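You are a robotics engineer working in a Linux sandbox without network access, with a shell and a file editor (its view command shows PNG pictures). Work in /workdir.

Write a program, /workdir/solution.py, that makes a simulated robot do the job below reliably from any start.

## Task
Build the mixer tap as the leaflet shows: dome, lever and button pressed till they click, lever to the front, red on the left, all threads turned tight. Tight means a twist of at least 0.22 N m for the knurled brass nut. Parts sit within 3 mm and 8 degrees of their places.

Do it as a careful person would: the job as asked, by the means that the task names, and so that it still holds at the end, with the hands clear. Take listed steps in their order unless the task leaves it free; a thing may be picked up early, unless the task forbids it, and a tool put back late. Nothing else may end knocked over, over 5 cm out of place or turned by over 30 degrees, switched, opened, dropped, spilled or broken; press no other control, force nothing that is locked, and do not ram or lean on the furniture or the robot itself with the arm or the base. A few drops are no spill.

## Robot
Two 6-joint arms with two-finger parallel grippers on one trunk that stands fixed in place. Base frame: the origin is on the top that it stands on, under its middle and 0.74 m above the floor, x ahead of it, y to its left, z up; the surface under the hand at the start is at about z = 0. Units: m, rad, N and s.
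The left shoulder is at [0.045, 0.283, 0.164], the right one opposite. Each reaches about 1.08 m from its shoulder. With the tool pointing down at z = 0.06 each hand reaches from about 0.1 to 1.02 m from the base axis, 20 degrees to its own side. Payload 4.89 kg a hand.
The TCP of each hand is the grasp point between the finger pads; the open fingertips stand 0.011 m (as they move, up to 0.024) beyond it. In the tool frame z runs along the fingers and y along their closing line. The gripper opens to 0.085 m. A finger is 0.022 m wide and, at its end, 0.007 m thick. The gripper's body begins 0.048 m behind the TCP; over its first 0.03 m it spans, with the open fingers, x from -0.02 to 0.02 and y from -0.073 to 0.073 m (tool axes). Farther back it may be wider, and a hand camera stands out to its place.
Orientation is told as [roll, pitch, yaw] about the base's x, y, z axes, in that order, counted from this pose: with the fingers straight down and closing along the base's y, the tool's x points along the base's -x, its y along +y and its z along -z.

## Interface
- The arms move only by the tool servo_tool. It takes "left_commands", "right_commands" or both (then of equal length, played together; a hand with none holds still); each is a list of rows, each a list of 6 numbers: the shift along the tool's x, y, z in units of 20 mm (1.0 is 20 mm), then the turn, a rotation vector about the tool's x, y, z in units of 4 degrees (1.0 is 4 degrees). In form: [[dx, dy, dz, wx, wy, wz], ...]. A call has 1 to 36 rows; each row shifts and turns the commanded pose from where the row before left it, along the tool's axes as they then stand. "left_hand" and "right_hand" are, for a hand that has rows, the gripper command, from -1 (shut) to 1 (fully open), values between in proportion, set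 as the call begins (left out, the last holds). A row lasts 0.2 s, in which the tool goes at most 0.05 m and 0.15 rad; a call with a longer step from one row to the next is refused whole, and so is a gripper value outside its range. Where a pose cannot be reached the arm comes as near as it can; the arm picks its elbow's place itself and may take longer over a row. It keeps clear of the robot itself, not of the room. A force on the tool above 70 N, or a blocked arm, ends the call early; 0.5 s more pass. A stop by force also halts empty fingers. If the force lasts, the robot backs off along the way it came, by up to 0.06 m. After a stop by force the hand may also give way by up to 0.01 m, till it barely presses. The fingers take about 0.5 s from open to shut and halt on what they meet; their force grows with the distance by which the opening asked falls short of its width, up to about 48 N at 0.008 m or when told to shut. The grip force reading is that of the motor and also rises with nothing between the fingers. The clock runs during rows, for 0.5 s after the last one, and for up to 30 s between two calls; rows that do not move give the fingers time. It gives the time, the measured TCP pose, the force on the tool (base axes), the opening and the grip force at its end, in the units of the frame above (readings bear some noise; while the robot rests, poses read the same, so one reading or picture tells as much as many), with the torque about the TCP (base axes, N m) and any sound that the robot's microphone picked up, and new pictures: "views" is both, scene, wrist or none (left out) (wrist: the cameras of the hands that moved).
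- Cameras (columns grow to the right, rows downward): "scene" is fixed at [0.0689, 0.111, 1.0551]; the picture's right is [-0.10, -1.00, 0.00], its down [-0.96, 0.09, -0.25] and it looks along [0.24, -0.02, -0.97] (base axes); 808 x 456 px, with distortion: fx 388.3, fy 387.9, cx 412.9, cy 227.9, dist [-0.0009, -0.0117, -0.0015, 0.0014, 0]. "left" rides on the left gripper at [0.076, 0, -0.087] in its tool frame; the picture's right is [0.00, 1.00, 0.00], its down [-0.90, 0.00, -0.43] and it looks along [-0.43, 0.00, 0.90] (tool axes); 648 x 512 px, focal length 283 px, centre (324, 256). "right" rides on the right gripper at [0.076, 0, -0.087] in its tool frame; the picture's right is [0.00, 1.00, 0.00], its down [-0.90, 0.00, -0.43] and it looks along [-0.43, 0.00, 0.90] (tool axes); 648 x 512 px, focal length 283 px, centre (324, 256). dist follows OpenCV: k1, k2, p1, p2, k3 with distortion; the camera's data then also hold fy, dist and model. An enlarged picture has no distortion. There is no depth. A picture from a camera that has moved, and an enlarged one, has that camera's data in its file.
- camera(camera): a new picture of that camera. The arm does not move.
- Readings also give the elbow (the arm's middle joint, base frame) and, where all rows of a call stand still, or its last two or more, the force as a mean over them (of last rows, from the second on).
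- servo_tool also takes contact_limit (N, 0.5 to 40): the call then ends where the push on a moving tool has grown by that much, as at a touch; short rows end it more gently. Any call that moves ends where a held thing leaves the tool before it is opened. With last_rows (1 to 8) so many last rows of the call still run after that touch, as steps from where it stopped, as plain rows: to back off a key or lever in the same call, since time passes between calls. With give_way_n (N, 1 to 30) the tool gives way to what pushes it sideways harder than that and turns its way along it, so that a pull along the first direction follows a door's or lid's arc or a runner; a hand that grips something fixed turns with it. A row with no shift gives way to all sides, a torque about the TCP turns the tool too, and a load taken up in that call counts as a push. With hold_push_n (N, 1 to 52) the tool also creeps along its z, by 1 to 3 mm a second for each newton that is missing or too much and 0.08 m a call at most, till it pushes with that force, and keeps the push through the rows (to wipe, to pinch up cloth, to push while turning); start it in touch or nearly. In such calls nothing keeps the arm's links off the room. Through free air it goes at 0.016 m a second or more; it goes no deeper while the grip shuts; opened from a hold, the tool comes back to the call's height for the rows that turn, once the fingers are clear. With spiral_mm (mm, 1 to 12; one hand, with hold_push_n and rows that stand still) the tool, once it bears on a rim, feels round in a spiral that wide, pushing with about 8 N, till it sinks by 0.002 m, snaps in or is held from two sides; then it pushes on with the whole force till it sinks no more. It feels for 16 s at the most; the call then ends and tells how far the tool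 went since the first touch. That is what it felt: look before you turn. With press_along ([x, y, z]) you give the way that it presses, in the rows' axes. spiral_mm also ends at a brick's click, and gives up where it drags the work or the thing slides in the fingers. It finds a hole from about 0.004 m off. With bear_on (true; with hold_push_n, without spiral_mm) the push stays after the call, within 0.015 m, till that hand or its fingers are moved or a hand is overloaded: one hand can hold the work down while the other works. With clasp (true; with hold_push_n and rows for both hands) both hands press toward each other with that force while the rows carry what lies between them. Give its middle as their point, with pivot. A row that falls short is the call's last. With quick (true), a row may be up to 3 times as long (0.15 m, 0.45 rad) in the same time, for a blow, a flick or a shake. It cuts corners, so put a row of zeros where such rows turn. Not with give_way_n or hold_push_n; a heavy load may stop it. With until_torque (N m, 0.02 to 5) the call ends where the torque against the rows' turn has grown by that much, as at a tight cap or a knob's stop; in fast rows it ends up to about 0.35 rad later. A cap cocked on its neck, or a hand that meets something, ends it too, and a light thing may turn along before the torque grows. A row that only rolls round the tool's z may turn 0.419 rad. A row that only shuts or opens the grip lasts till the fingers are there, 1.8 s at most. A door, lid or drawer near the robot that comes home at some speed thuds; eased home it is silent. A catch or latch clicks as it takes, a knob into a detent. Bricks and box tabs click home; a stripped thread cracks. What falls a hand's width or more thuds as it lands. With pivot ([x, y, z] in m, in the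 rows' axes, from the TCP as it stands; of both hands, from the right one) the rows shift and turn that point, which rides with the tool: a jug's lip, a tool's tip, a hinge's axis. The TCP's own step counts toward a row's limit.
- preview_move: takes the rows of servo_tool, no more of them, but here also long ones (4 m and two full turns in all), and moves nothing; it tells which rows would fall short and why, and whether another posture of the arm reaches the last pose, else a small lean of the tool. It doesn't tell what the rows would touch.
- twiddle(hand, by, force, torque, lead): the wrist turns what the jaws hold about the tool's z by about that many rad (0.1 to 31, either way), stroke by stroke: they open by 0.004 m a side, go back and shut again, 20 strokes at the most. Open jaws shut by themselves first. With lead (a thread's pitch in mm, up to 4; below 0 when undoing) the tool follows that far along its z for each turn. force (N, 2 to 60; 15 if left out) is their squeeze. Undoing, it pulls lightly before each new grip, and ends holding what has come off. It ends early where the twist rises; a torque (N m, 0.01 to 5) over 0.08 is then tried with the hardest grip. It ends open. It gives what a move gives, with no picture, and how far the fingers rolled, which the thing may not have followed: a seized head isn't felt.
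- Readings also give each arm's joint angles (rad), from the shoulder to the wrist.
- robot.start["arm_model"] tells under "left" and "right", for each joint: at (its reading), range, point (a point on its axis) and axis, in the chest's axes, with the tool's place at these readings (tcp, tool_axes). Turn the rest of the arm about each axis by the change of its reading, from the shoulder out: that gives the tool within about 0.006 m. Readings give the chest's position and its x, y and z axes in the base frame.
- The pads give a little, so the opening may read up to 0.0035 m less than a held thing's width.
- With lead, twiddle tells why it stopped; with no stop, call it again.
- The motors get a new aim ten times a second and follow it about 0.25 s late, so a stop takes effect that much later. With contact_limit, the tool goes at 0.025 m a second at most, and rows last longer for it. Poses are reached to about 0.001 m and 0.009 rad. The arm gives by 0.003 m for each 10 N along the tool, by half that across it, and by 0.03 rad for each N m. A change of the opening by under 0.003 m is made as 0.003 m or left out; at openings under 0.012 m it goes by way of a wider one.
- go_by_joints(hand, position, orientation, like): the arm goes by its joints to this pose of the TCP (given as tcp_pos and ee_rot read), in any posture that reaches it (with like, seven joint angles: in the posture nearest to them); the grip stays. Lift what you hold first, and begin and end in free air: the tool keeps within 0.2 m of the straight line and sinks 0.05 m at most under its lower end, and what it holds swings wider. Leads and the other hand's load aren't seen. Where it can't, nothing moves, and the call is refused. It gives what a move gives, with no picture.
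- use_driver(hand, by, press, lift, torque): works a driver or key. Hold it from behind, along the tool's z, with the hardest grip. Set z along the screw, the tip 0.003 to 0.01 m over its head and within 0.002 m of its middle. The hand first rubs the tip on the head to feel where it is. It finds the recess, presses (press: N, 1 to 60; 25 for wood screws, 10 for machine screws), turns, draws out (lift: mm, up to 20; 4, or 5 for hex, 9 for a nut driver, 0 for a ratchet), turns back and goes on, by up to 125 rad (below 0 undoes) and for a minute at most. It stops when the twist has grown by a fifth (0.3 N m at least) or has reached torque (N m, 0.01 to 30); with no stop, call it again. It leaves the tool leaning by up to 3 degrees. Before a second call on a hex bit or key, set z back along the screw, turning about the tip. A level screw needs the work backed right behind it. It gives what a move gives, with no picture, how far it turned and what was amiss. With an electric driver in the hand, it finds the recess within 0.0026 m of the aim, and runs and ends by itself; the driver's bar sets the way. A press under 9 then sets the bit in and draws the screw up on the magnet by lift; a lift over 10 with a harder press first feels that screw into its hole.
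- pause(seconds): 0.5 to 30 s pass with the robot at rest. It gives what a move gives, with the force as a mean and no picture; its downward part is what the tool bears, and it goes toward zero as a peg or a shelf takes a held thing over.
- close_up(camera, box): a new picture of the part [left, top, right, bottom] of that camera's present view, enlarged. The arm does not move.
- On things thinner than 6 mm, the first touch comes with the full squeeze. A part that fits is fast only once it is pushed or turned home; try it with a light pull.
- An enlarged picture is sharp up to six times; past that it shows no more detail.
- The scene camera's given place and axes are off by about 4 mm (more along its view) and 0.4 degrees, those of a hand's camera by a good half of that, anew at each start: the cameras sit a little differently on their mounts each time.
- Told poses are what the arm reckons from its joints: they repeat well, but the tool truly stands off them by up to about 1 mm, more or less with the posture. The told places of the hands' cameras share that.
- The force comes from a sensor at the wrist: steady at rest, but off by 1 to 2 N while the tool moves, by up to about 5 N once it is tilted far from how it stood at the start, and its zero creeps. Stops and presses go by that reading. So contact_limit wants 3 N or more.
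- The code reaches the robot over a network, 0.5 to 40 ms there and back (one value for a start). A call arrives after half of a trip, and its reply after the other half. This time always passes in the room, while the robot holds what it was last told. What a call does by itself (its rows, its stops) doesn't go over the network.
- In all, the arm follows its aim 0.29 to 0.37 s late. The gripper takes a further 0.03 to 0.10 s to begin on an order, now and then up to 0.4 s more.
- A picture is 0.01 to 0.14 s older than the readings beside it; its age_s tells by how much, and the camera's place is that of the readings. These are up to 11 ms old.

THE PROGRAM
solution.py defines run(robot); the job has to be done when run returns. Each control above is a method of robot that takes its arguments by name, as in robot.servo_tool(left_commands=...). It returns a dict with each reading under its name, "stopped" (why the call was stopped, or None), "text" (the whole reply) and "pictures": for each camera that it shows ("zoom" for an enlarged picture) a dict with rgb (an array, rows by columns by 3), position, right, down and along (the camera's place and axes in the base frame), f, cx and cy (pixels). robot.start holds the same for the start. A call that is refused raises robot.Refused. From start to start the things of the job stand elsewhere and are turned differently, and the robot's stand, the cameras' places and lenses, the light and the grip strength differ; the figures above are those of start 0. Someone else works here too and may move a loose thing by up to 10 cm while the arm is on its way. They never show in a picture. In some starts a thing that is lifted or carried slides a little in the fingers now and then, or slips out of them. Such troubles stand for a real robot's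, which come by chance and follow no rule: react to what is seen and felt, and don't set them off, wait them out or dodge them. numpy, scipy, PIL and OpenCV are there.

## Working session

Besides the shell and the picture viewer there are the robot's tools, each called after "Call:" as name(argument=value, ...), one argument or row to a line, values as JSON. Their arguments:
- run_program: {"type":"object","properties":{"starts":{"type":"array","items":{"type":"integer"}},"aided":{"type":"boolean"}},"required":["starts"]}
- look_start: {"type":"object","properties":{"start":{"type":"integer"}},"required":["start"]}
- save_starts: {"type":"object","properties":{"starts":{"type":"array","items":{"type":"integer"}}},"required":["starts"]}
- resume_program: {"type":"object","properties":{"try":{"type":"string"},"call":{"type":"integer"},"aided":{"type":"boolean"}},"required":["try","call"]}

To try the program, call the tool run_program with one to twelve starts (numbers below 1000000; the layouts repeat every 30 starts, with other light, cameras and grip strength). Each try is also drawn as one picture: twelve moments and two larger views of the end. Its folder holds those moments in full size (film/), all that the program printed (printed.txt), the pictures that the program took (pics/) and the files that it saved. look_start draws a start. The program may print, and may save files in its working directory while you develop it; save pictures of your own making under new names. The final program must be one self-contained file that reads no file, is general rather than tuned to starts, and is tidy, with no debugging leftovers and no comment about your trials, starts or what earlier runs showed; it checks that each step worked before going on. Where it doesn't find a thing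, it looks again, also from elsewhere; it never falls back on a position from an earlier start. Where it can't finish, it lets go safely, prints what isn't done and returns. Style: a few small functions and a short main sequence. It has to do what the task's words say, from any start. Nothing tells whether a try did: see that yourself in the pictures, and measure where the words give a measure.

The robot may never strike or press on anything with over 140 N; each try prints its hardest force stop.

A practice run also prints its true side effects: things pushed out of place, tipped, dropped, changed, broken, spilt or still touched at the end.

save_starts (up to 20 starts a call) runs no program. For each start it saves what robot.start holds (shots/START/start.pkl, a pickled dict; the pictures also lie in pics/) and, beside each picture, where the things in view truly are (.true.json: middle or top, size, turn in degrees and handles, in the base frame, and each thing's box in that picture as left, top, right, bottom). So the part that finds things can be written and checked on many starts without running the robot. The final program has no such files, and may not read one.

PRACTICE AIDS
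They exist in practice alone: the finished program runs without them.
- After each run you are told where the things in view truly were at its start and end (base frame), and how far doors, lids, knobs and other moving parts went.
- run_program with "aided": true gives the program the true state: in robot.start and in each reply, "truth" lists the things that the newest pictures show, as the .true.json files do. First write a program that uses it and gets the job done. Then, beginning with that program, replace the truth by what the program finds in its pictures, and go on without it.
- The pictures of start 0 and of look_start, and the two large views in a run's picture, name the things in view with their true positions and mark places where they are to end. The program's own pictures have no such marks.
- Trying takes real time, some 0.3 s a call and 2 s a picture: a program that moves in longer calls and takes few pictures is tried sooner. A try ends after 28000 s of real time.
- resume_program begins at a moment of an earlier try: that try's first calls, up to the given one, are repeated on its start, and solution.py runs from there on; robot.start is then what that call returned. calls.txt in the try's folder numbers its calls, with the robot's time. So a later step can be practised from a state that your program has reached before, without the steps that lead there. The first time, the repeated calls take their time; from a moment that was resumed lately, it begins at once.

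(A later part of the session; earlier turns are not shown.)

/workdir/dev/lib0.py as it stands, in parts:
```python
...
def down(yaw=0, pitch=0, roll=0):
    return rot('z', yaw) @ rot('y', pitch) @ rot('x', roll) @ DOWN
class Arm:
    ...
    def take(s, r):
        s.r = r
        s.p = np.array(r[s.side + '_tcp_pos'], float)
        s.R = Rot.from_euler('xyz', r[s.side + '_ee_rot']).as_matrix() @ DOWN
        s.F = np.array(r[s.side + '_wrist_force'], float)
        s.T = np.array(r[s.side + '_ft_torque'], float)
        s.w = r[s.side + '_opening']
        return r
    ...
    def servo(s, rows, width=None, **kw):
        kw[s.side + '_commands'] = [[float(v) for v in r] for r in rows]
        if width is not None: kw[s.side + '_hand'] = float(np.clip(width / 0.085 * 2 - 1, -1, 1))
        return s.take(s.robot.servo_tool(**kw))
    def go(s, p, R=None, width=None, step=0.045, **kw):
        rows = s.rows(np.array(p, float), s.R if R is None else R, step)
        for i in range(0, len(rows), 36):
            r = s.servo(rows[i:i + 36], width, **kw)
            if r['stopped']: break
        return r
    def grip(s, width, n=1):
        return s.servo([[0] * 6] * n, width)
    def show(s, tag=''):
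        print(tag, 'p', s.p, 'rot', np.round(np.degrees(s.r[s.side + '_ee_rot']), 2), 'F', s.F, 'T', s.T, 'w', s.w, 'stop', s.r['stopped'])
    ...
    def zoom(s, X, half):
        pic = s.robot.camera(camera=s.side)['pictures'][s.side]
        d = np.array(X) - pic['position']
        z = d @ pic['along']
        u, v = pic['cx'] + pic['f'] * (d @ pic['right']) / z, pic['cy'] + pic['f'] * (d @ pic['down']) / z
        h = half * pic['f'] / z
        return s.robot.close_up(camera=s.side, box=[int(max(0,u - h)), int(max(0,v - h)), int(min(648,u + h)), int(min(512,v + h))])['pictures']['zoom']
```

```bash
cd /workdir/runs/005_start9/pics; ls | grep png | tr '\n' ' '; cat > /workdir/dev/mont.py <<'E'
import sys,cv2,numpy as np,os
# usage: mont.py out cols height files...
out,cols,h=sys.argv[1],int(sys.argv[2]),int(sys.argv[3])
ims=[]
for f in sys.argv[4:]:
    im=cv2.imread(f); im=cv2.resize(im,(int(im.shape[1]*h/im.shape[0]),h),interpolation=cv2.INTER_AREA)
    cv2.putText(im,os.path.basename(f)[:-4],(4,16),0,0.55,(0,255,255),1); ims.append(im)
w=max(i.shape[1] for i in ims)
ims=[np.pad(i,((0,0),(0,w-i.shape[1]),(0,0))) for i in ims]
while len(ims)%cols: ims.append(np.zeros_like(ims[0]))
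cv2.imwrite(out,np.vstack([np.hstack(ims[i:i+cols]) for i in range(0,len(ims),cols)]))
E
python3 /workdir/dev/mont.py /tmp/a.png 3 512 $(ls *zoom.png | head -6);python3 /workdir/dev/mont.py /tmp/b.png 3 512 $(ls *zoom.png | tail -6); cat $(ls *zoom.json | head -1)
```

```text
000_left.png 000_right.png 000_scene.png 004_right.png 005_zoom.png 007_right.png 008_zoom.png 010_right.png 011_zoom.png 015_right.png 016_zoom.png 018_right.png 019_zoom.png 021_right.png 022_zoom.png 025_right.png 026_zoom.png 028_right.png 029_zoom.png 031_right.png 032_zoom.png 036_left.png 037_zoom.png 039_left.png 040_zoom.png 042_left.png 043_zoom.png {"position": [0.2484, 0.0196, 0.2998], "right": [-0.0001, 1.0, -0.0018], "down": [0.9025, 0.0008, 0.4308], "along": [0.4308, -0.0016, -0.9025], "f": 1283.6, "cx": 321.7, "cy": 253.7, "age_s": 0.018}
```

View /tmp/a.png

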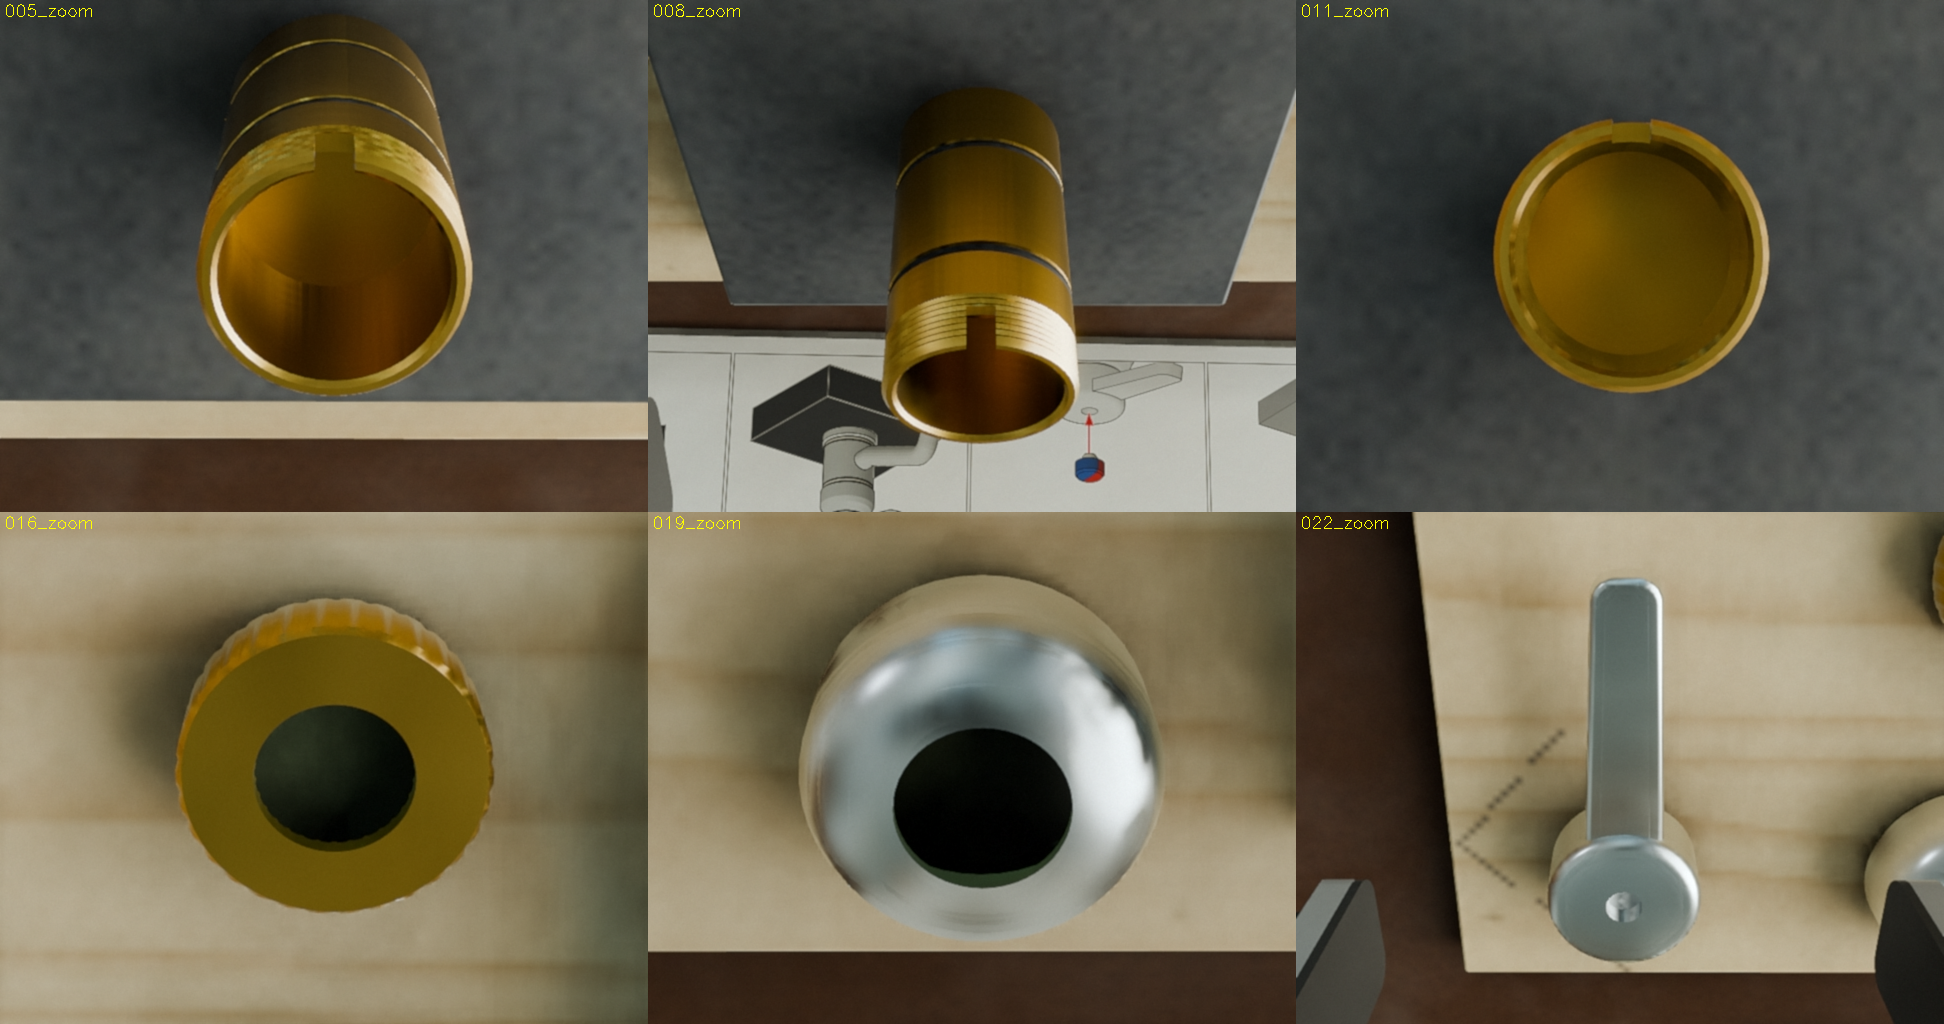

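View /tmp/b.png

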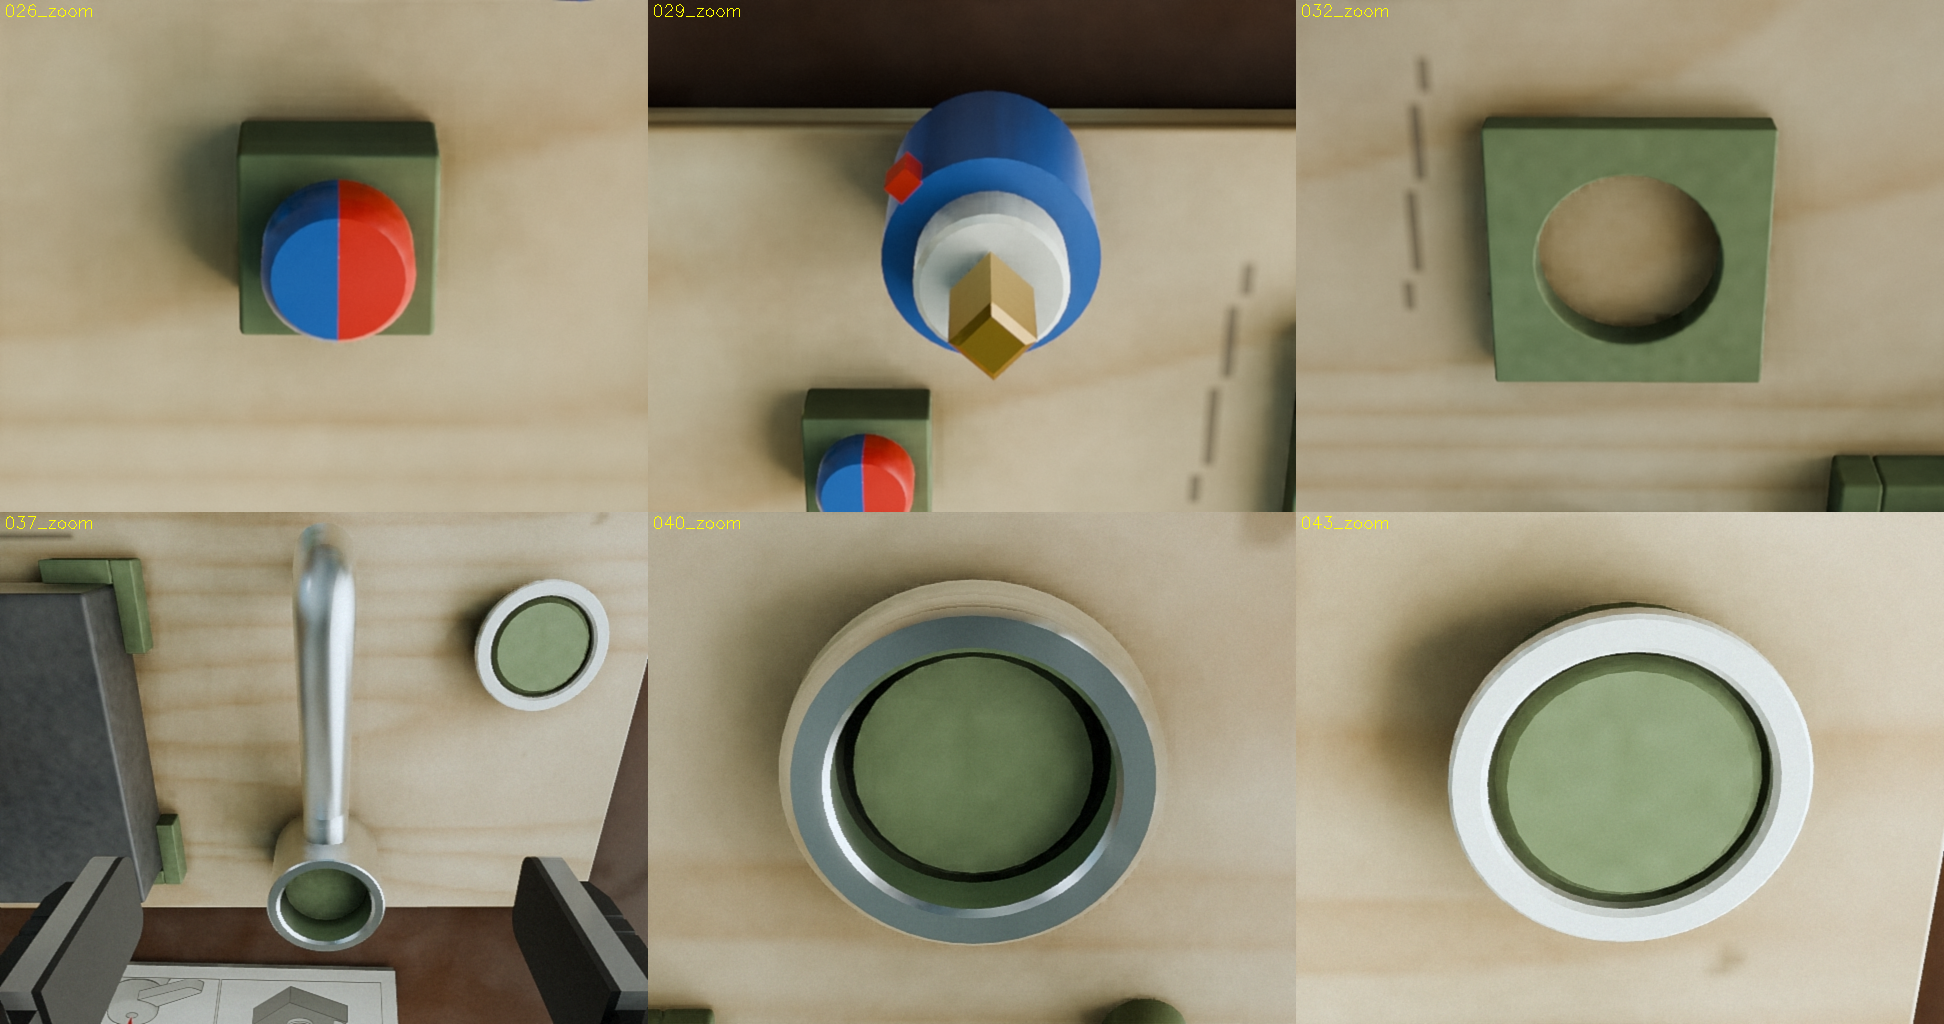

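View /workdir/runs/005_start9/film.png

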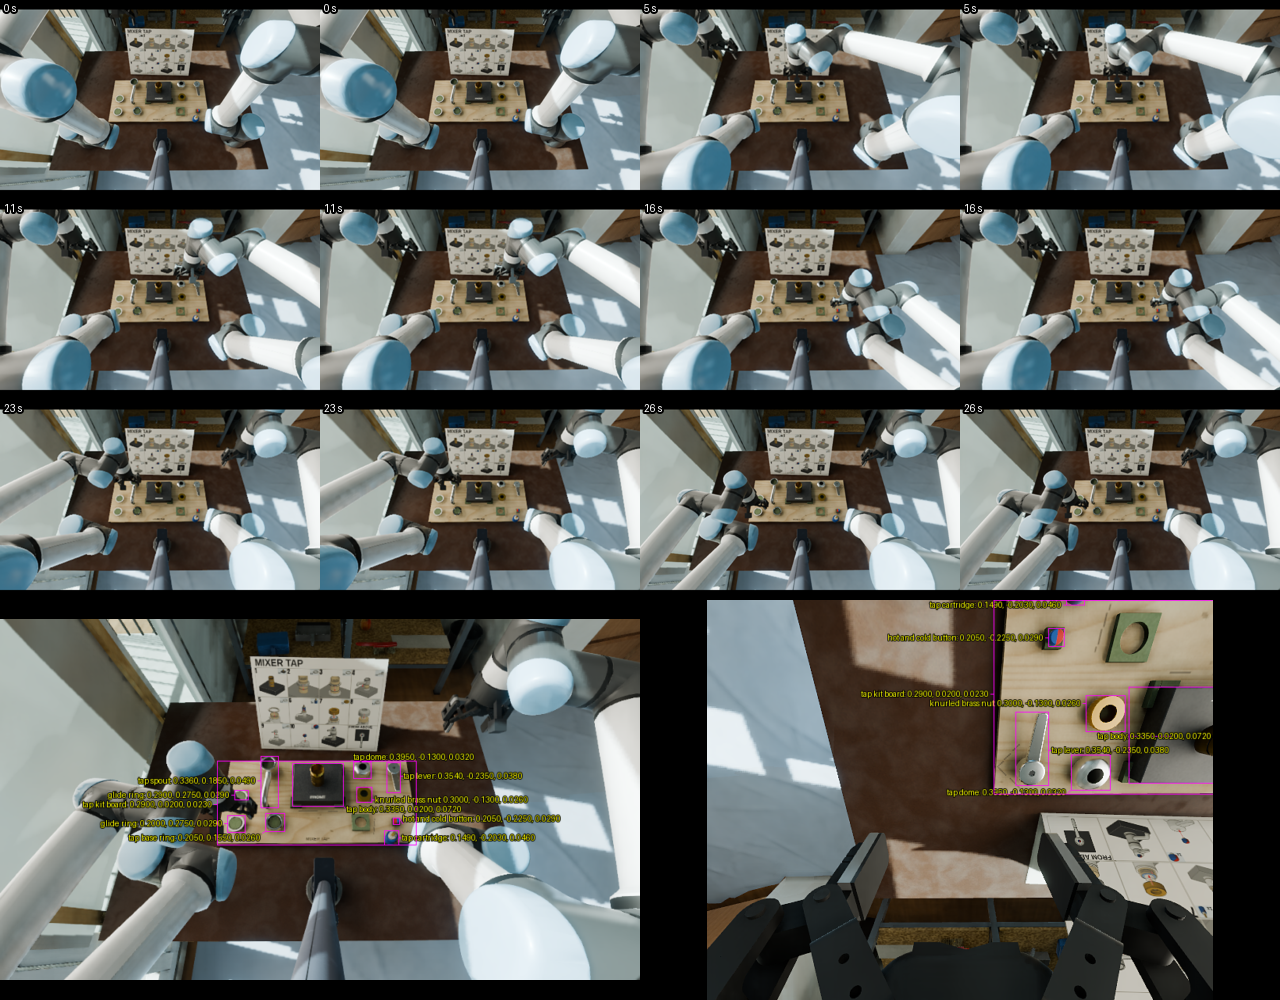

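```bash
cd /workdir; cat runs/005_start9/calls.txt | tail -8; cat dev/lib0.py > solution.py; cat >> solution.py <<'E'
def run(robot):
    L, Rr = Arm(robot,'left'), Arm(robot,'right')
    L.go([0.4,0.4,0.3]); Rr.go([0.4,-0.2,0.3])
    def prev(a,p,R):
        rows=a.rows(np.array([p[0],p[1],0.25]),R,step=5,turn=6)+a.rows(np.array(p),R,step=5,turn=6,p0=np.array([p[0],p[1],0.25]),R0=R)
        r=robot.preview_move(**{a.side+'_commands':rows})
        return r
    r=prev(Rr,[0.2,-0.3,0.03],down(0)); print(r)
    r=prev(Rr,[0.3,-0.1,0.03],down(0)); print(r)
    for a,p in [(Rr,[0.155,-0.275,0.03]),(Rr,[0.255,-0.325,0.03]),(Rr,[0.08,-0.16,0.02]),(Rr,[0.08,0.055,0.02]),(Rr,[0.15,0.225,0.03]),(Rr,[0.2,0.325,0.03]),(Rr,[0.1,-0.16,0.03])]:
        for yaw in (0,60,90,-60,-90,170):
            print(a.side,p,yaw,prev(a,p,down(yaw))['text'][:330].replace('\n',' | '))
E
```

```text
32 23.0 s camera
33 23.1 s close_up
34 24.4 s servo_tool
35 24.4 s camera
36 24.4 s close_up
37 25.8 s servo_tool
38 25.8 s camera
39 25.8 s close_up
```

Call:
run_program(
  starts=[9],
)

```text
start 9: the program ran to its end; ended at 6 s after 46 calls; force stops 0; side effects: none; picture: runs/006_start9/film.png
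truly, at the start (base frame, m): tap base ring middle [0.205, 0.155, 0.026], turned -90.0 degrees; glide ring middle [0.2, 0.275, 0.029], turned -90.0 degrees; tap spout middle [0.336, 0.185, 0.049], turned -90.0 degrees; glide ring middle [0.29, 0.275, 0.029], turned -90.0 degrees; tap cartridge middle [0.149, -0.203, 0.046], turned -43.0 degrees; knurled brass nut middle [0.3, -0.13, 0.026], turned -90.0 degrees; tap dome middle [0.395, -0.13, 0.032], turned -90.0 degrees; tap lever middle [0.354, -0.235, 0.038], turned -90.0 degrees; hot and cold button middle [0.205, -0.225, 0.029], turned -90.0 degrees; tap leaflet middle [0.589, 0.015, 0.133], turned -92.0 degrees; tap body middle [0.335, 0.02, 0.072], turned -90.0 degrees
truly, at the end (base frame, m): tap base ring middle [0.205, 0.155, 0.026], turned -90.0 degrees; glide ring middle [0.2, 0.275, 0.029], turned -90.0 degrees; tap spout middle [0.336, 0.185, 0.049], turned -90.0 degrees; glide ring middle [0.29, 0.275, 0.029], turned -90.0 degrees; tap cartridge middle [0.149, -0.203, 0.046], turned -43.0 degrees; knurled brass nut middle [0.3, -0.13, 0.026], turned -90.0 degrees; tap dome middle [0.395, -0.13, 0.032], turned -90.0 degrees; tap lever middle [0.354, -0.235, 0.038], turned -90.0 degrees; hot and cold button middle [0.205, -0.225, 0.029], turned -90.0 degrees; tap body middle [0.335, 0.02, 0.072], turned -90.0 degrees; tap leaflet middle [0.589, 0.015, 0.133], turned -92.0 degrees; tap kit board middle [0.29, 0.02, 0.023], turned -90.0 degrees
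would fall short: row 1, 2 (row 1: the arm would meet the other arm; short by 0.045 m and 0.087 rad; no clear posture reaches the last pose from here)
right [0.15, 0.225, 0.03] 90 right hand would fall short: row 1, 2 (row 1: the arm would meet the other arm; short by 0.035 m and 0.105 rad; no clear posture reaches the last pose from here)
right [0.15, 0.225, 0.03] -60 right hand would fall short: row 1, 2 (row 1: the arm would meet the other arm; short by 0.008 m and 0.017 rad; no clear posture reaches the last pose from here)
right [0.15, 0.225, 0.03] -90 right hand would fall short: row 1, 2 (row 1: the arm would meet the other arm; short by 0.028 m and 0.087 rad; no clear posture reaches the last pose from here)
right [0.15, 0.225, 0.03] 170 right hand would fall short: row 1, 2 (row 1: the arm would meet the other arm; short by 0.014 m and 0.087 rad; no clear posture reaches the last pose from here)
right [0.2, 0.325, 0.03] 0 right hand would fall short: row 2 (row 2: the arm would meet the other arm; short by 0.164 m and 0.0 rad; no clear posture reaches the last pose from here)
right [0.2, 0.325, 0.03] 60 right hand would fall short: row 2 (row 2: the arm would meet the other arm; short by 0.194 m and 0.0 rad; no clear posture reaches the last pose from here; it does with the tool turned by [-0.14, 0.506, 0.0] rad about the base axes)
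right [0.2, 0.325, 0.03] 90 right hand would fall short: row 1, 2 (row 1: the arm would meet the other arm; short by 0.016 m and 0.052 rad; no clear posture reaches the last pose from here)
right [0.2, 0.325, 0.03] -60 right hand would fall short: row 1, 2 (row 1: the arm would meet the other arm; short by 0.018 m and 0.035 rad; no clear posture reaches the last pose from here)
right [0.2, 0.325, 0.03] -90 right hand would fall short: row 1, 2 (row 1: the arm would meet the other arm; short by 0.025 m and 0.07 rad; no clear posture reaches the last pose from here)
right [0.2, 0.325, 0.03] 170 right hand would fall short: row 2 (row 2: the arm would meet the other arm; short by 0.18 m and 0.0 rad; no clear posture reaches the last pose from here; it does with the tool turned by [-0.297, 0.436, 0.0] rad about the base axes)
right [0.1, -0.16, 0.03] 0 every row is in reach
right [0.1, -0.16, 0.03] 60 every row is in reach
right [0.1, -0.16, 0.03] 90 every row is in reach
right [0.1, -0.16, 0.03] -60 every row is in reach
right [0.1, -0.16, 0.03] -90 every row is in reach
right [0.1, -0.16, 0.03] 170 every row is in reach
```

```bash
cd /workdir; cut -c1-330 runs/006_start9/printed.txt | sed 's/right hand would fall short//; s/no clear posture reaches the last pose from here/NOPOST/'
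```

```text
{'stopped': None, 'text': ": row 2 (row 2: the arm would meet the robot's body; short by 0.125 m and 0.0 rad; NOPOST; it does with the tool turned by [-0.524, 0.0, 0.0] rad about the base axes)", 'right hand would fall short': "row 2 (row 2: the arm would meet 
{'stopped': None, 'text': 'every row is in reach', 'every row is in reach': '', 'pictures': {}}
right [0.155, -0.275, 0.03] 0 : row 2 (row 2: the arm would meet the robot's body; short by 0.131 m and 0.0 rad; NOPOST; it does with the tool turned by [-0.524, 0.0, 0.0] rad about the base axes)
right [0.155, -0.275, 0.03] 60 : row 2 (row 2: the arm would meet the robot's body; short by 0.199 m and 0.0 rad; NOPOST; it does with the tool turned by [-0.227, 0.14, 0.0] rad about the base axes)
right [0.155, -0.275, 0.03] 90 : row 2 (row 2: the arm would meet the robot's body; short by 0.205 m and 0.0 rad; NOPOST; it does with the tool turned by [-0.192, -0.192, 0.0] rad about the base axes)
right [0.155, -0.275, 0.03] -60 : row 2 (row 2: the arm would meet the robot's body; short by 0.205 m and 0.0 rad; NOPOST; it does with the tool turned by [-0.122, 0.227, 0.0] rad about the base axes)
right [0.155, -0.275, 0.03] -90 : row 2 (row 2: the arm would meet the robot's body; short by 0.205 m and 0.0 rad; NOPOST; it does with the tool turned by [-0.192, -0.192, 0.0] rad about the base axes)
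right [0.155, -0.275, 0.03] 170 : row 2 (row 2: the arm would meet the robot's body; short by 0.117 m and 0.0 rad; NOPOST; it does with the tool turned by [-0.209, -0.157, 0.0] rad about the base axes)
right [0.255, -0.325, 0.03] 0 : row 2 (row 2: the arm would meet the robot's body; short by 0.077 m and 0.0 rad; NOPOST; it does with the tool turned by [-0.262, 0.0, 0.0] rad about the base axes)
right [0.255, -0.325, 0.03] 60 : row 2 (row 2: the arm would meet the robot's body; short by 0.029 m and 0.0 rad; NOPOST; it does with the tool turned by [-0.14, -0.227, 0.0] rad about the base axes)
right [0.255, -0.325, 0.03] 90 : row 2 (row 2: the arm would meet the robot's body; short by 0.029 m and 0.0 rad; NOPOST; it does with the tool turned by [-0.192, -0.192, 0.0] rad about the base axes)
right [0.255, -0.325, 0.03] -60 : row 2 (row 2: the arm would meet the robot's body; short by 0.029 m and 0.0 rad; NOPOST; it does with the tool turned by [-0.122, 0.227, 0.0] rad about the base axes)
right [0.255, -0.325, 0.03] -90 : row 2 (row 2: the arm would meet the robot's body; short by 0.029 m and 0.0 rad; NOPOST; it does with the tool turned by [0.0, 0.262, 0.0] rad about the base axes)
right [0.255, -0.325, 0.03] 170 : row 1, 2 (row 1: joint 6 at its end (1 is at the shoulder); short by 0.007 m and 0.087 rad; another posture of the arm reaches the last pose)
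right [0.08, -0.16, 0.02] 0 every row is in reach
right [0.08, -0.16, 0.02] 60 every row is in reach
right [0.08, -0.16, 0.02] 90 every row is in reach
right [0.08, -0.16, 0.02] -60 every row is in reach
right [0.08, -0.16, 0.02] -90 every row is in reach
right [0.08, -0.16, 0.02] 170 every row is in reach
right [0.08, 0.055, 0.02] 0 every row is in reach
right [0.08, 0.055, 0.02] 60 every row is in reach
right [0.08, 0.055, 0.02] 90 : row 2 (row 2: the arm would meet the robot's body; short by 0.036 m and 0.0 rad; NOPOST; it does with the tool turned by [-0.262, 0.0, 0.0] rad about the base axes)
right [0.08, 0.055, 0.02] -60 : row 2 (row 2: the arm would meet the robot's body; short by 0.049 m and 0.0 rad; NOPOST)
right [0.08, 0.055, 0.02] -90 : row 2 (row 2: the arm would meet the robot's body; short by 0.036 m and 0.0 rad; NOPOST; it does with the tool turned by [0.0, 0.262, 0.0] rad about the base axes)
right [0.08, 0.055, 0.02] 170 every row is in reach
right [0.15, 0.225, 0.03] 0 : row 1, 2 (row 1: the arm would meet the other arm; short by 0.029 m and 0.0 rad; NOPOST)
right [0.15, 0.225, 0.03] 60 : row 1, 2 (row 1: the arm would meet the other arm; short by 0.045 m and 0.087 rad; NOPOST)
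right [0.15, 0.225, 0.03] 90 : row 1, 2 (row 1: the arm would meet the other arm; short by 0.035 m and 0.105 rad; NOPOST)
right [0.15, 0.225, 0.03] -60 : row 1, 2 (row 1: the arm would meet the other arm; short by 0.008 m and 0.017 rad; NOPOST)
right [0.15, 0.225, 0.03] -90 : row 1, 2 (row 1: the arm would meet the other arm; short by 0.028 m and 0.087 rad; NOPOST)
right [0.15, 0.225, 0.03] 170 : row 1, 2 (row 1: the arm would meet the other arm; short by 0.014 m and 0.087 rad; NOPOST)
right [0.2, 0.325, 0.03] 0 : row 2 (row 2: the arm would meet the other arm; short by 0.164 m and 0.0 rad; NOPOST)
right [0.2, 0.325, 0.03] 60 : row 2 (row 2: the arm would meet the other arm; short by 0.194 m and 0.0 rad; NOPOST; it does with the tool turned by [-0.14, 0.506, 0.0] rad about the base axes)
right [0.2, 0.325, 0.03] 90 : row 1, 2 (row 1: the arm would meet the other arm; short by 0.016 m and 0.052 rad; NOPOST)
right [0.2, 0.325, 0.03] -60 : row 1, 2 (row 1: the arm would meet the other arm; short by 0.018 m and 0.035 rad; NOPOST)
right [0.2, 0.325, 0.03] -90 : row 1, 2 (row 1: the arm would meet the other arm; short by 0.025 m and 0.07 rad; NOPOST)
right [0.2, 0.325, 0.03] 170 : row 2 (row 2: the arm would meet the other arm; short by 0.18 m and 0.0 rad; NOPOST; it does with the tool turned by [-0.297, 0.436, 0.0] rad about the base axes)
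right [0.1, -0.16, 0.03] 0 every row is in reach
right [0.1, -0.16, 0.03] 60 every row is in reach
right [0.1, -0.16, 0.03] 90 every row is in reach
right [0.1, -0.16, 0.03] -60 every row is in reach
right [0.1, -0.16, 0.03] -90 every row is in reach
right [0.1, -0.16, 0.03] 170 every row is in reach
```

```bash
cd /workdir; cat dev/lib0.py > solution.py; cat >> solution.py <<'E'
def run(robot):
    L, Rr = Arm(robot,'left'), Arm(robot,'right')
    L.go([0.4,0.2,0.3]); L.show('a')
    robot.pause(seconds=1); L.take(robot.pause(seconds=0.5)); L.show('pause')
    L.servo([[0]*6]); L.show('zero')
    L.servo([[0]*6]); L.show('zero')
    t=np.array([0.385,0.02,0.2])
    L.go(t,down(0)); L.show('b')
    L.servo([[0]*6]*2); L.show('zero')
    for i in range(3):
        L.go(t,down(0)); L.show('b again')
    for i in range(4):
        L.servo([[0.01,0,0,0,0,0]]); L.show('x -0.2mm')
    for i in range(3):
        L.servo([[0,0.05,0,0,0,0]]); L.show('y +1mm')
    L.go(t,down(0),step=0.01); L.show('b')
    for w in (0.07,0.06,0.05,0.03,0.0,0.085):
        r=L.grip(w); L.show(str(w)); print(r['time_s'])
    L.go(t+[0,0.1,0],down(40,20)); L.show('c')
    L.go(t+[0,0.1,0],down(40,20)); L.show('c')
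    L.go(t+[0,0.1,0],down(40,20)); L.show('c')
    print(L.r['text'])
E
```

```text
(no output)
```

Call:
run_program(
  starts=[2],
)

```text
start 2: the program ran to its end; ended at 29 s after 27 calls; force stops 0; side effects: none; picture: runs/007_start2/film.png
truly, at the start (base frame, m): tap base ring middle [0.255, 0.155, 0.026], turned -90.0 degrees; glide ring middle [0.25, 0.275, 0.029], turned -90.0 degrees; tap spout middle [0.386, 0.185, 0.049], turned -90.0 degrees; glide ring middle [0.34, 0.275, 0.029], turned -90.0 degrees; tap cartridge middle [0.23, 0.076, 0.046], turned -111.0 degrees; knurled brass nut middle [0.35, -0.13, 0.026], turned -90.0 degrees; tap dome middle [0.445, -0.13, 0.032], turned -90.0 degrees; tap lever middle [0.404, -0.235, 0.038], turned -90.0 degrees; hot and cold button middle [0.255, -0.225, 0.029], turned -90.0 degrees; tap leaflet middle [0.645, -0.065, 0.133], turned -95.0 degrees; tap body middle [0.385, 0.02, 0.072], turned -90.0 degrees; tap kit board middle [0.34, 0.02, 0.023], turned -90.0 degrees
truly, at the end (base frame, m): tap base ring middle [0.255, 0.155, 0.026], turned -90.0 degrees; glide ring middle [0.25, 0.275, 0.029], turned -90.0 degrees; tap spout middle [0.386, 0.185, 0.049], turned -90.0 degrees; glide ring middle [0.34, 0.275, 0.029], turned -90.0 degrees; tap cartridge middle [0.23, 0.076, 0.046], turned -111.0 degrees; knurled brass nut middle [0.35, -0.13, 0.026], turned -90.0 degrees; tap dome middle [0.445, -0.13, 0.032], turned -90.0 degrees; tap lever middle [0.404, -0.235, 0.038], turned -90.0 degrees; hot and cold button middle [0.255, -0.225, 0.029], turned -90.0 degrees; tap body middle [0.385, 0.02, 0.072], turned -90.0 degrees; tap kit board middle [0.34, 0.02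, 0.023], turned -90.0 degrees; tap leaflet middle [0.645, -0.065, 0.133], turned -95.0 degrees
m p [0.385  0.0203 0.2004] rot [0. 0. 0.] F [0.4 0.9 0.3] T [-0.13  0.05  0.01] w 0.0852 stop None
x -0.2mm p [0.384  0.0206 0.2003] rot [ 0.    0.   -0.11] F [0.2 0.3 0.2] T [-0.04  0.03  0.  ] w 0.0852 stop None
x -0.2mm p [0.3842 0.0206 0.2003] rot [0. 0. 0.] F [0.1 0.5 0.3] T [-0.07  0.01  0.  ] w 0.0852 stop None
y +1mm p [0.3843 0.0214 0.2001] rot [0. 0. 0.] F [0.  0.4 0.1] T [-0.05  0.    0.01] w 0.0852 stop None
y +1mm p [0.3846 0.0227 0.2002] rot [0. 0. 0.] F [ 0.2  0.1 -0.1] T [-0.01  0.02  0.01] w 0.0852 stop None
y +1mm p [0.3846 0.0234 0.2   ] rot [0. 0. 0.] F [ 0.5 -0.1 -0.1] T [0.02 0.06 0.  ] w 0.0852 stop None
b p [0.3843 0.0201 0.2004] rot [0. 0. 0.] F [ 0.1  0.6 -0.2] T [-0.09  0.03  0.  ] w 0.0852 stop None
0.07 p [0.3843 0.0201 0.2004] rot [0. 0. 0.] F [0.2 0.2 0. ] T [-0.02  0.05  0.01] w 0.0705 stop None
19.5
0.06 p [0.3843 0.0201 0.2004] rot [0. 0. 0.] F [0.1 0.1 0.2] T [-0.02  0.04  0.01] w 0.0603 stop None
20.6
0.05 p [0.3843 0.0201 0.2003] rot [0. 0. 0.] F [0.2 0.5 0. ] T [-0.07  0.05  0.01] w 0.0504 stop None
21.7
0.03 p [0.3843 0.0201 0.2003] rot [ 0.    0.   -0.11] F [0.3 0.7 0. ] T [-0.1   0.06  0.01] w 0.0303 stop None
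22.8
0.0 p [0.3843 0.0201 0.2003] rot [ 0.    0.   -0.11] F [ 0.2  0.7 -0.3] T [-0.1   0.04  0.  ] w 0.0 stop None
23.9
0.085 p [0.3843 0.0201 0.2003] rot [0. 0. 0.] F [ 0.2  0.3 -0.1] T [-0.05  0.05  0.01] w 0.0852 stop None
25.4
c p [0.3845 0.1194 0.2   ] rot [ 0.11 19.88 40.39] F [1.1 0.1 0. ] T [-0.02  0.14 -0.04] w 0.0852 stop None
c p [0.3855 0.1203 0.1999] rot [-0.23 20.28 39.71] F [ 0.2 -0.5 -0.5] T [ 0.03  0.05 -0.05] w 0.0852 stop None
c p [0.3854 0.1202 0.2   ] rot [ 0.17 19.94 39.88] F [ 0.6  0.  -0.2] T [-0.02  0.08 -0.03] w 0.0852 stop None
time_s: 29.1
left_tcp_pos: [0.3854, 0.1202, 0.2]
left_ee_rot: [0.003, 0.348, 0.696]
left_wrist_force: [0.6, 0.0, -0.2]
left_ft_torque: [-0.02, 0.08, -0.03]
left_opening: 0.0852
left_gripper_force: 0.0
left_joint angles: [0.272, -0.052, 0.0, 1.991, 1.733, 1.288, 0.939]
left_elbow: [0.036, 0.4192, 0.5879]
right_tcp_pos: [0.6275, -0.2992, 0.3028]
right_ee_rot: [0.0, 0.0, -0.002]
right_wrist_force: [0.1, -0.3, 0.0]
right_ft_torque: [0.04, 0.02, -0.01]
right_opening: 0.0852
right_gripper_force: 0.0
right_joint angles: [-0.023, 0.176, 0.0, 1.491, 1.667, 1.571, -0.021]
right_elbow: [0.1339, -0.415, 0.582]
left joints allow a turn about the tool's z of: [4.014, -2.094]
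chest position: [-0.0, -0.0, 0.164]
chest axes: [[1.0, 0.0, 0.0], [0.0, 1.0, 0.0], [0.0, 0.0, 1.0]]
```

```bash
cd /workdir; head -12 runs/007_start2/printed.txt; cat runs/007_start2/calls.txt | head -14 | tr '\n' ';'
```

```text
a p [0.3998 0.2    0.2999] rot [ 0.11 -0.23  0.  ] F [0.2 0.3 0.1] T [-0.05  0.05 -0.02] w 0.0852 stop None
pause p [0.3999 0.2    0.2999] rot [0. 0. 0.] F [0.8 0.6 0.2] T [-0.09  0.12 -0.02] w 0.0852 stop None
zero p [0.3999 0.2    0.2999] rot [0. 0. 0.] F [0.8 0.5 0. ] T [-0.08  0.12 -0.01] w 0.0852 stop None
zero p [0.3999 0.2    0.2999] rot [0. 0. 0.] F [0.7 0.5 0.1] T [-0.07  0.1  -0.01] w 0.0852 stop None
b p [0.3845 0.0207 0.1999] rot [ 0.23  0.   -0.11] F [0.3 0.5 0.3] T [-0.07  0.05  0.01] w 0.0852 stop None
zero p [0.3849 0.0207 0.1999] rot [ 0.    0.   -0.11] F [-0.2  0.5  0.2] T [-0.06 -0.01  0.01] w 0.0852 stop None
b again p [0.3851 0.0197 0.1998] rot [ 0.    0.   -0.11] F [0.4 0.5 0.3] T [-0.07  0.06 -0.01] w 0.0852 stop None
b again p [0.3851 0.0197 0.1997] rot [0. 0. 0.] F [0.2 0.5 0.2] T [-0.08  0.04  0.  ] w 0.0852 stop None
b again p [0.3849 0.0205 0.2004] rot [0. 0. 0.] F [0.4 0.8 0.1] T [-0.12  0.07  0.  ] w 0.0852 stop None
x -0.2mm p [0.3849 0.0203 0.2004] rot [0. 0. 0.] F [0.2 0.8 0.4] T [-0.12  0.03  0.  ] w 0.0852 stop None
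x -0.2mm p [0.385  0.0203 0.2004] rot [0. 0. 0.] F [0.4 0.9 0.3] T [-0.13  0.05  0.01] w 0.0852 stop None
x -0.2mm p [0.384  0.0206 0.2003] rot [ 0.    0.   -0.11] F [0.2 0.3 0.2] T [-0.04  0.03  0.  ] w 0.0852 stop None
1 1.4 s servo_tool;2 2.9 s pause;3 3.9 s pause;4 4.8 s servo_tool;5 5.7 s servo_tool;6 7.3 s servo_tool;7 8.4 s servo_tool;8 9.4 s servo_tool;9 10.3 s servo_tool;10 11.2 s servo_tool;11 12.1 s servo_tool;12 13.0 s servo_tool;13 13.9 s servo_tool;14 14.8 s servo_tool;
```

```bash
cd /workdir; cat >> dev/lib0.py <<'E'
def snap(robot, X, half):
    pic = robot.start['pictures']['scene']
    d = np.array(X) - pic['position']
    z = d @ pic['along']
    u, v = pic['cx'] + pic['f'] * (d @ pic['right']) / z, pic['cy'] + pic['f'] * (d @ pic['down']) / z
    h = half * pic['f'] / z
    return robot.close_up(camera='scene', box=[int(max(0,u - h)), int(max(0,v - h)), int(min(808,u + h)), int(min(456,v + h))])
def truth(r, name):
    return [t for t in r.get('truth', []) if t['name'] == name]
def extra(r):
    return [l for l in r['text'].split('\n') if not any(l.startswith(k) for k in ('left_','right_','chest','time_s','left joints','right joints','head pan'))]
E
cat dev/lib0.py > solution.py; cat >> solution.py <<'E'
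def run(robot):
    L, Rr = Arm(robot,'left'), Arm(robot,'right')
    B=np.array([0.34,0.02,0]); C=B+[0.045,0,0]
    def pick(a,X,z,yaw=0,w=0.075):
        a.go([*X[:2],0.16],down(yaw),width=w); a.go([*X[:2],z+0.02],down(yaw)); a.go([*X[:2],z],down(yaw),contact_limit=8); a.show('at')
        a.grip(0); a.show('grip')
        a.go([*a.p[:2],z+0.03],step=0.015); a.show('lift')
    def down_to(a,z,lim=8,**kw):
        r=a.go([*C[:2],z],down(0),step=0.005,contact_limit=lim,**kw); a.show('down'); print(extra(r))
    for X,z,off,w in [([-0.085,0.135,0],0.039,0.018,0.058),([0,0.255,0],0.044,0.017,0.054)]:
        X=B+X
        pick(L,X,z)
        L.go([*X[:2],0.17],down(0)); L.go([*C[:2],0.17],down(0)); L.go([*C[:2],0.129+off+0.005],down(0)); L.show('over')
        L.zoom([*C[:2],0.135],0.04)
        down_to(L,0.075)
        snap(robot,[*C[:2],0.1],0.1)
        L.grip(w+0.012); L.show('open'); print(extra(L.r))
        r=L.go([*C[:2],0.2],down(0),views='wrist'); print(r.get('truth'))
        snap(robot,[*C[:2],0.1],0.08)
    X=B+[0.112,0.165,0]
    L.go([*X[:2],0.2],down(0)); L.zoom([*X[:2],0.065],0.04)
    L.go([*(X[:2]-[0.1,0]),0.2],down(0)); L.zoom([*(X[:2]-[0.06,0]),0.065],0.11)
    snap(robot,[*(X[:2]-[0.06,0]),0.05],0.08)
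E
```

```text
(no output)
```

Call:
run_program(
  starts=[5],
  aided=true,
)

```text
start 5: the program ran to its end; ended at 38 s after 37 calls; force stops 0; side effects: none; picture: runs/008_start5/film.png
truly, at the start (base frame, m): tap base ring middle [0.255, 0.155, 0.026], turned -90.0 degrees; glide ring middle [0.25, 0.275, 0.029], turned -90.0 degrees; tap spout middle [0.386, 0.185, 0.049], turned -90.0 degrees; glide ring middle [0.34, 0.275, 0.029], turned -90.0 degrees; tap cartridge middle [0.198, -0.072, 0.046], turned -16.0 degrees; knurled brass nut middle [0.35, -0.13, 0.026], turned -90.0 degrees; tap dome middle [0.445, -0.13, 0.032], turned -90.0 degrees; tap lever middle [0.404, -0.235, 0.038], turned -90.0 degrees; hot and cold button middle [0.255, -0.225, 0.029], turned -90.0 degrees; tap leaflet middle [0.639, 0.104, 0.133], turned -84.0 degrees; tap body middle [0.385, 0.02, 0.072], turned -90.0 degrees; tap kit board middle [0.34, 0.02, 0.023], turned -90.0 degrees
truly, at the end (base frame, m): tap base ring middle [0.385, 0.02, 0.058], turned -90.0 degrees; glide ring middle [0.25, 0.275, 0.029], turned -90.0 degrees; tap spout middle [0.386, 0.185, 0.049], turned -90.0 degrees; glide ring middle [0.385, 0.02, 0.065], turned -89.0 degrees; tap cartridge middle [0.198, -0.072, 0.046], turned -16.0 degrees; knurled brass nut middle [0.35, -0.13, 0.026], turned -90.0 degrees; tap dome middle [0.445, -0.13, 0.032], turned -90.0 degrees; tap lever middle [0.404, -0.235, 0.038], turned -90.0 degrees; hot and cold button middle [0.255, -0.225, 0.029], turned -90.0 degrees; tap body middle [0.385, 0.02, 0.072], turned -90.0 degrees; tap kit board middle [0.34, 0.02, 0.023], turned -90.0 degrees; tap leaflet middle [0.639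, 0.104, 0.133], turned -84.0 degrees
54 stop None
lift p [0.3406 0.275  0.0734] rot [-0.11 -0.11  0.  ] F [ 0.4  0.  -0.7] T [ 0.01  0.05 -0.01] w 0.054 stop None
over p [0.385  0.0206 0.1515] rot [0.   0.11 0.  ] F [-0.1  0.6 -0.2] T [-0.08 -0.01  0.02] w 0.054 stop None
down p [0.3855 0.02   0.0875] rot [0.   0.11 0.  ] F [-0.1  0.   1.1] T [-0.04  0.03  0.02] w 0.054 stop stopped in row 16 (left hand): the force on the tool changed by as much as was asked; the commanded pose now lies on the row's line, as far along as the tool got
["stopped in row 16 (left hand): the force on the tool changed by as much as was asked; the commanded pose now lies on the row's line, as far along as the tool got"]
open p [0.3855 0.02   0.0874] rot [0.   0.11 0.  ] F [0.4 0.4 0.4] T [-0.05  0.05  0.02] w 0.0665 stop None
[]
[{'name': 'tap base ring', 'centre': [0.385, 0.02, 0.058], 'size': [0.058, 0.058, 0.01], 'yaw': -90.0, 'tilt': 0, 'foot_top_z': [0.053, 0.063]}, {'name': 'glide ring', 'centre': [0.25, 0.275, 0.029], 'size': [0.054, 0.054, 0.004], 'yaw': -90.0, 'tilt': 0, 'foot_top_z': [0.027, 0.031]}, {'name': 'tap spout', 'centre': [0.386, 0.185, 0.049], 'size': [0.054, 0.186, 0.069], 'yaw': -90.0, 'tilt': 0, 'foot_top_z': [0.015, 0.084]}, {'name': 'glide ring', 'centre': [0.385, 0.02, 0.065], 'size': [0.054, 0.054, 0.004], 'yaw': -89.0, 'tilt': 0, 'foot_top_z': [0.063, 0.067]}, {'name': 'tap cartridge', 'centre': [0.198, -0.072, 0.046], 'size': [0.035, 0.038, 0.062], 'yaw': -16.0, 'tilt': 0, 'foot_top_z': [0.015, 0.077]}, {'name': 'knurled brass nut', 'centre': [0.35, -0.13, 0.026], 'size': [0.05, 0.05, 0.015], 'yaw': -90.0, 'tilt': 0, 'foot_top_z': [0.019, 0.034]}, {'name': 'tap dome', 'centre': [0.445, -0.13, 0.032], 'size': [0.057, 0.057, 0.026], 'yaw': -90.0, 'tilt': 0, 'foot_top_z':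 [0.019, 0.045]}, {'name': 'tap lever', 'centre': [0.404, -0.235, 0.038], 'size': [0.044, 0.116, 0.035], 'yaw': -90.0, 'tilt': 0, 'foot_top_z': [0.021, 0.056]}, {'name': 'hot and cold button', 'centre': [0.255, -0.225, 0.029], 'size': [0.018, 0.018, 0.014], 'yaw': -90.0, 'tilt': 0, 'foot_top_z': [0.022, 0.036]}, {'name': 'tap body', 'centre': [0.385, 0.02, 0.072], 'size': [0.16, 0.14, 0.114], 'yaw': -90.0, 'tilt': 0, 'foot_top_z': [0.015, 0.129]}, {'name': 'tap kit board', 'centre': [0.34, 0.02, 0.023], 'size': [0.62, 0.3, 0.046], 'yaw': -90.0, 'tilt': 0, 'foot_top_z': [0.0, 0.046]}, {'name': 'tap leaflet', 'centre': [0.639, 0.104, 0.133], 'size': [0.42, 0.193, 0.265], 'yaw': -84.0, 'tilt': 0, 'foot_top_z': [0.0, 0.265]}]
```

```bash
cd /workdir; d=$(ls -d runs/* | tail -1); cut -c1-400 $d/printed.txt; python3 dev/mont.py /tmp/a.png 3 455 $d/pics/*zoom.png
```

```text
at p [0.2547 0.1547 0.0389] rot [0. 0. 0.] F [-0.6 -0.2  0.2] T [ 0.04 -0.08  0.03] w 0.0752 stop None
grip p [0.2546 0.1547 0.039 ] rot [0. 0. 0.] F [0.1 0.3 0.8] T [-0.04  0.01  0.01] w 0.058 stop None
lift p [0.2544 0.1548 0.0693] rot [0. 0. 0.] F [ 0.1  0.2 -1.2] T [-0.01  0.01  0.01] w 0.058 stop None
over p [0.3841 0.0204 0.1518] rot [0. 0. 0.] F [ 0.1 -0.4 -0.3] T [0.05 0.01 0.01] w 0.058 stop None
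down p [0.3849 0.02   0.084 ] rot [0. 0. 0.] F [ 0.2  0.1 -0.6] T [-0.02  0.05  0.02] w 0.058 stop stopped in row 16 (left hand): the force on the tool changed by as much as was asked; the commanded pose now lies on the row's line, as far along as the tool got
["stopped in row 16 (left hand): the force on the tool changed by as much as was asked; the commanded pose now lies on the row's line, as far along as the tool got"]
open p [0.3859 0.0198 0.0842] rot [0. 0. 0.] F [0.3 0.  0. ] T [0.01 0.04 0.02] w 0.07 stop None
[]
[{'name': 'tap base ring', 'centre': [0.385, 0.02, 0.058], 'size': [0.058, 0.058, 0.01], 'yaw': -90.0, 'tilt': 0, 'foot_top_z': [0.053, 0.063]}, {'name': 'glide ring', 'centre': [0.25, 0.275, 0.029], 'size': [0.054, 0.054, 0.004], 'yaw': -90.0, 'tilt': 0, 'foot_top_z': [0.027, 0.031]}, {'name': 'tap spout', 'centre': [0.386, 0.185, 0.049], 'size': [0.054, 0.186, 0.069], 'yaw': -90.0, 'tilt': 0, 'f
at p [0.3405 0.2751 0.0445] rot [-0.11 -0.11  0.  ] F [ 0.3 -0.3  0. ] T [0.06 0.05 0.01] w 0.0752 stop None
grip p [0.3405 0.2751 0.0446] rot [-0.11 -0.11  0.  ] F [0.3 0.3 0. ] T [-0.04  0.03  0.02] w 0.054 stop None
lift p [0.3406 0.275  0.0734] rot [-0.11 -0.11  0.  ] F [ 0.4  0.  -0.7] T [ 0.01  0.05 -0.01] w 0.054 stop None
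over p [0.385  0.0206 0.1515] rot [0.   0.11 0.  ] F [-0.1  0.6 -0.2] T [-0.08 -0.01  0.02] w 0.054 stop None
down p [0.3855 0.02   0.0875] rot [0.   0.11 0.  ] F [-0.1  0.   1.1] T [-0.04  0.03  0.02] w 0.054 stop stopped in row 16 (left hand): the force on the tool changed by as much as was asked; the commanded pose now lies on the row's line, as far along as the tool got
["stopped in row 16 (left hand): the force on the tool changed by as much as was asked; the commanded pose now lies on the row's line, as far along as the tool got"]
open p [0.3855 0.02   0.0874] rot [0.   0.11 0.  ] F [0.4 0.4 0.4] T [-0.05  0.05  0.02] w 0.0665 stop None
[]
[{'name': 'tap base ring', 'centre': [0.385, 0.02, 0.058], 'size': [0.058, 0.058, 0.01], 'yaw': -90.0, 'tilt': 0, 'foot_top_z': [0.053, 0.063]}, {'name': 'glide ring', 'centre': [0.25, 0.275, 0.029], 'size': [0.054, 0.054, 0.004], 'yaw': -90.0, 'tilt': 0, 'foot_top_z': [0.027, 0.031]}, {'name': 'tap spout', 'centre': [0.386, 0.185, 0.049], 'size': [0.054, 0.186, 0.069], 'yaw': -90.0, 'tilt': 0, 'f
```

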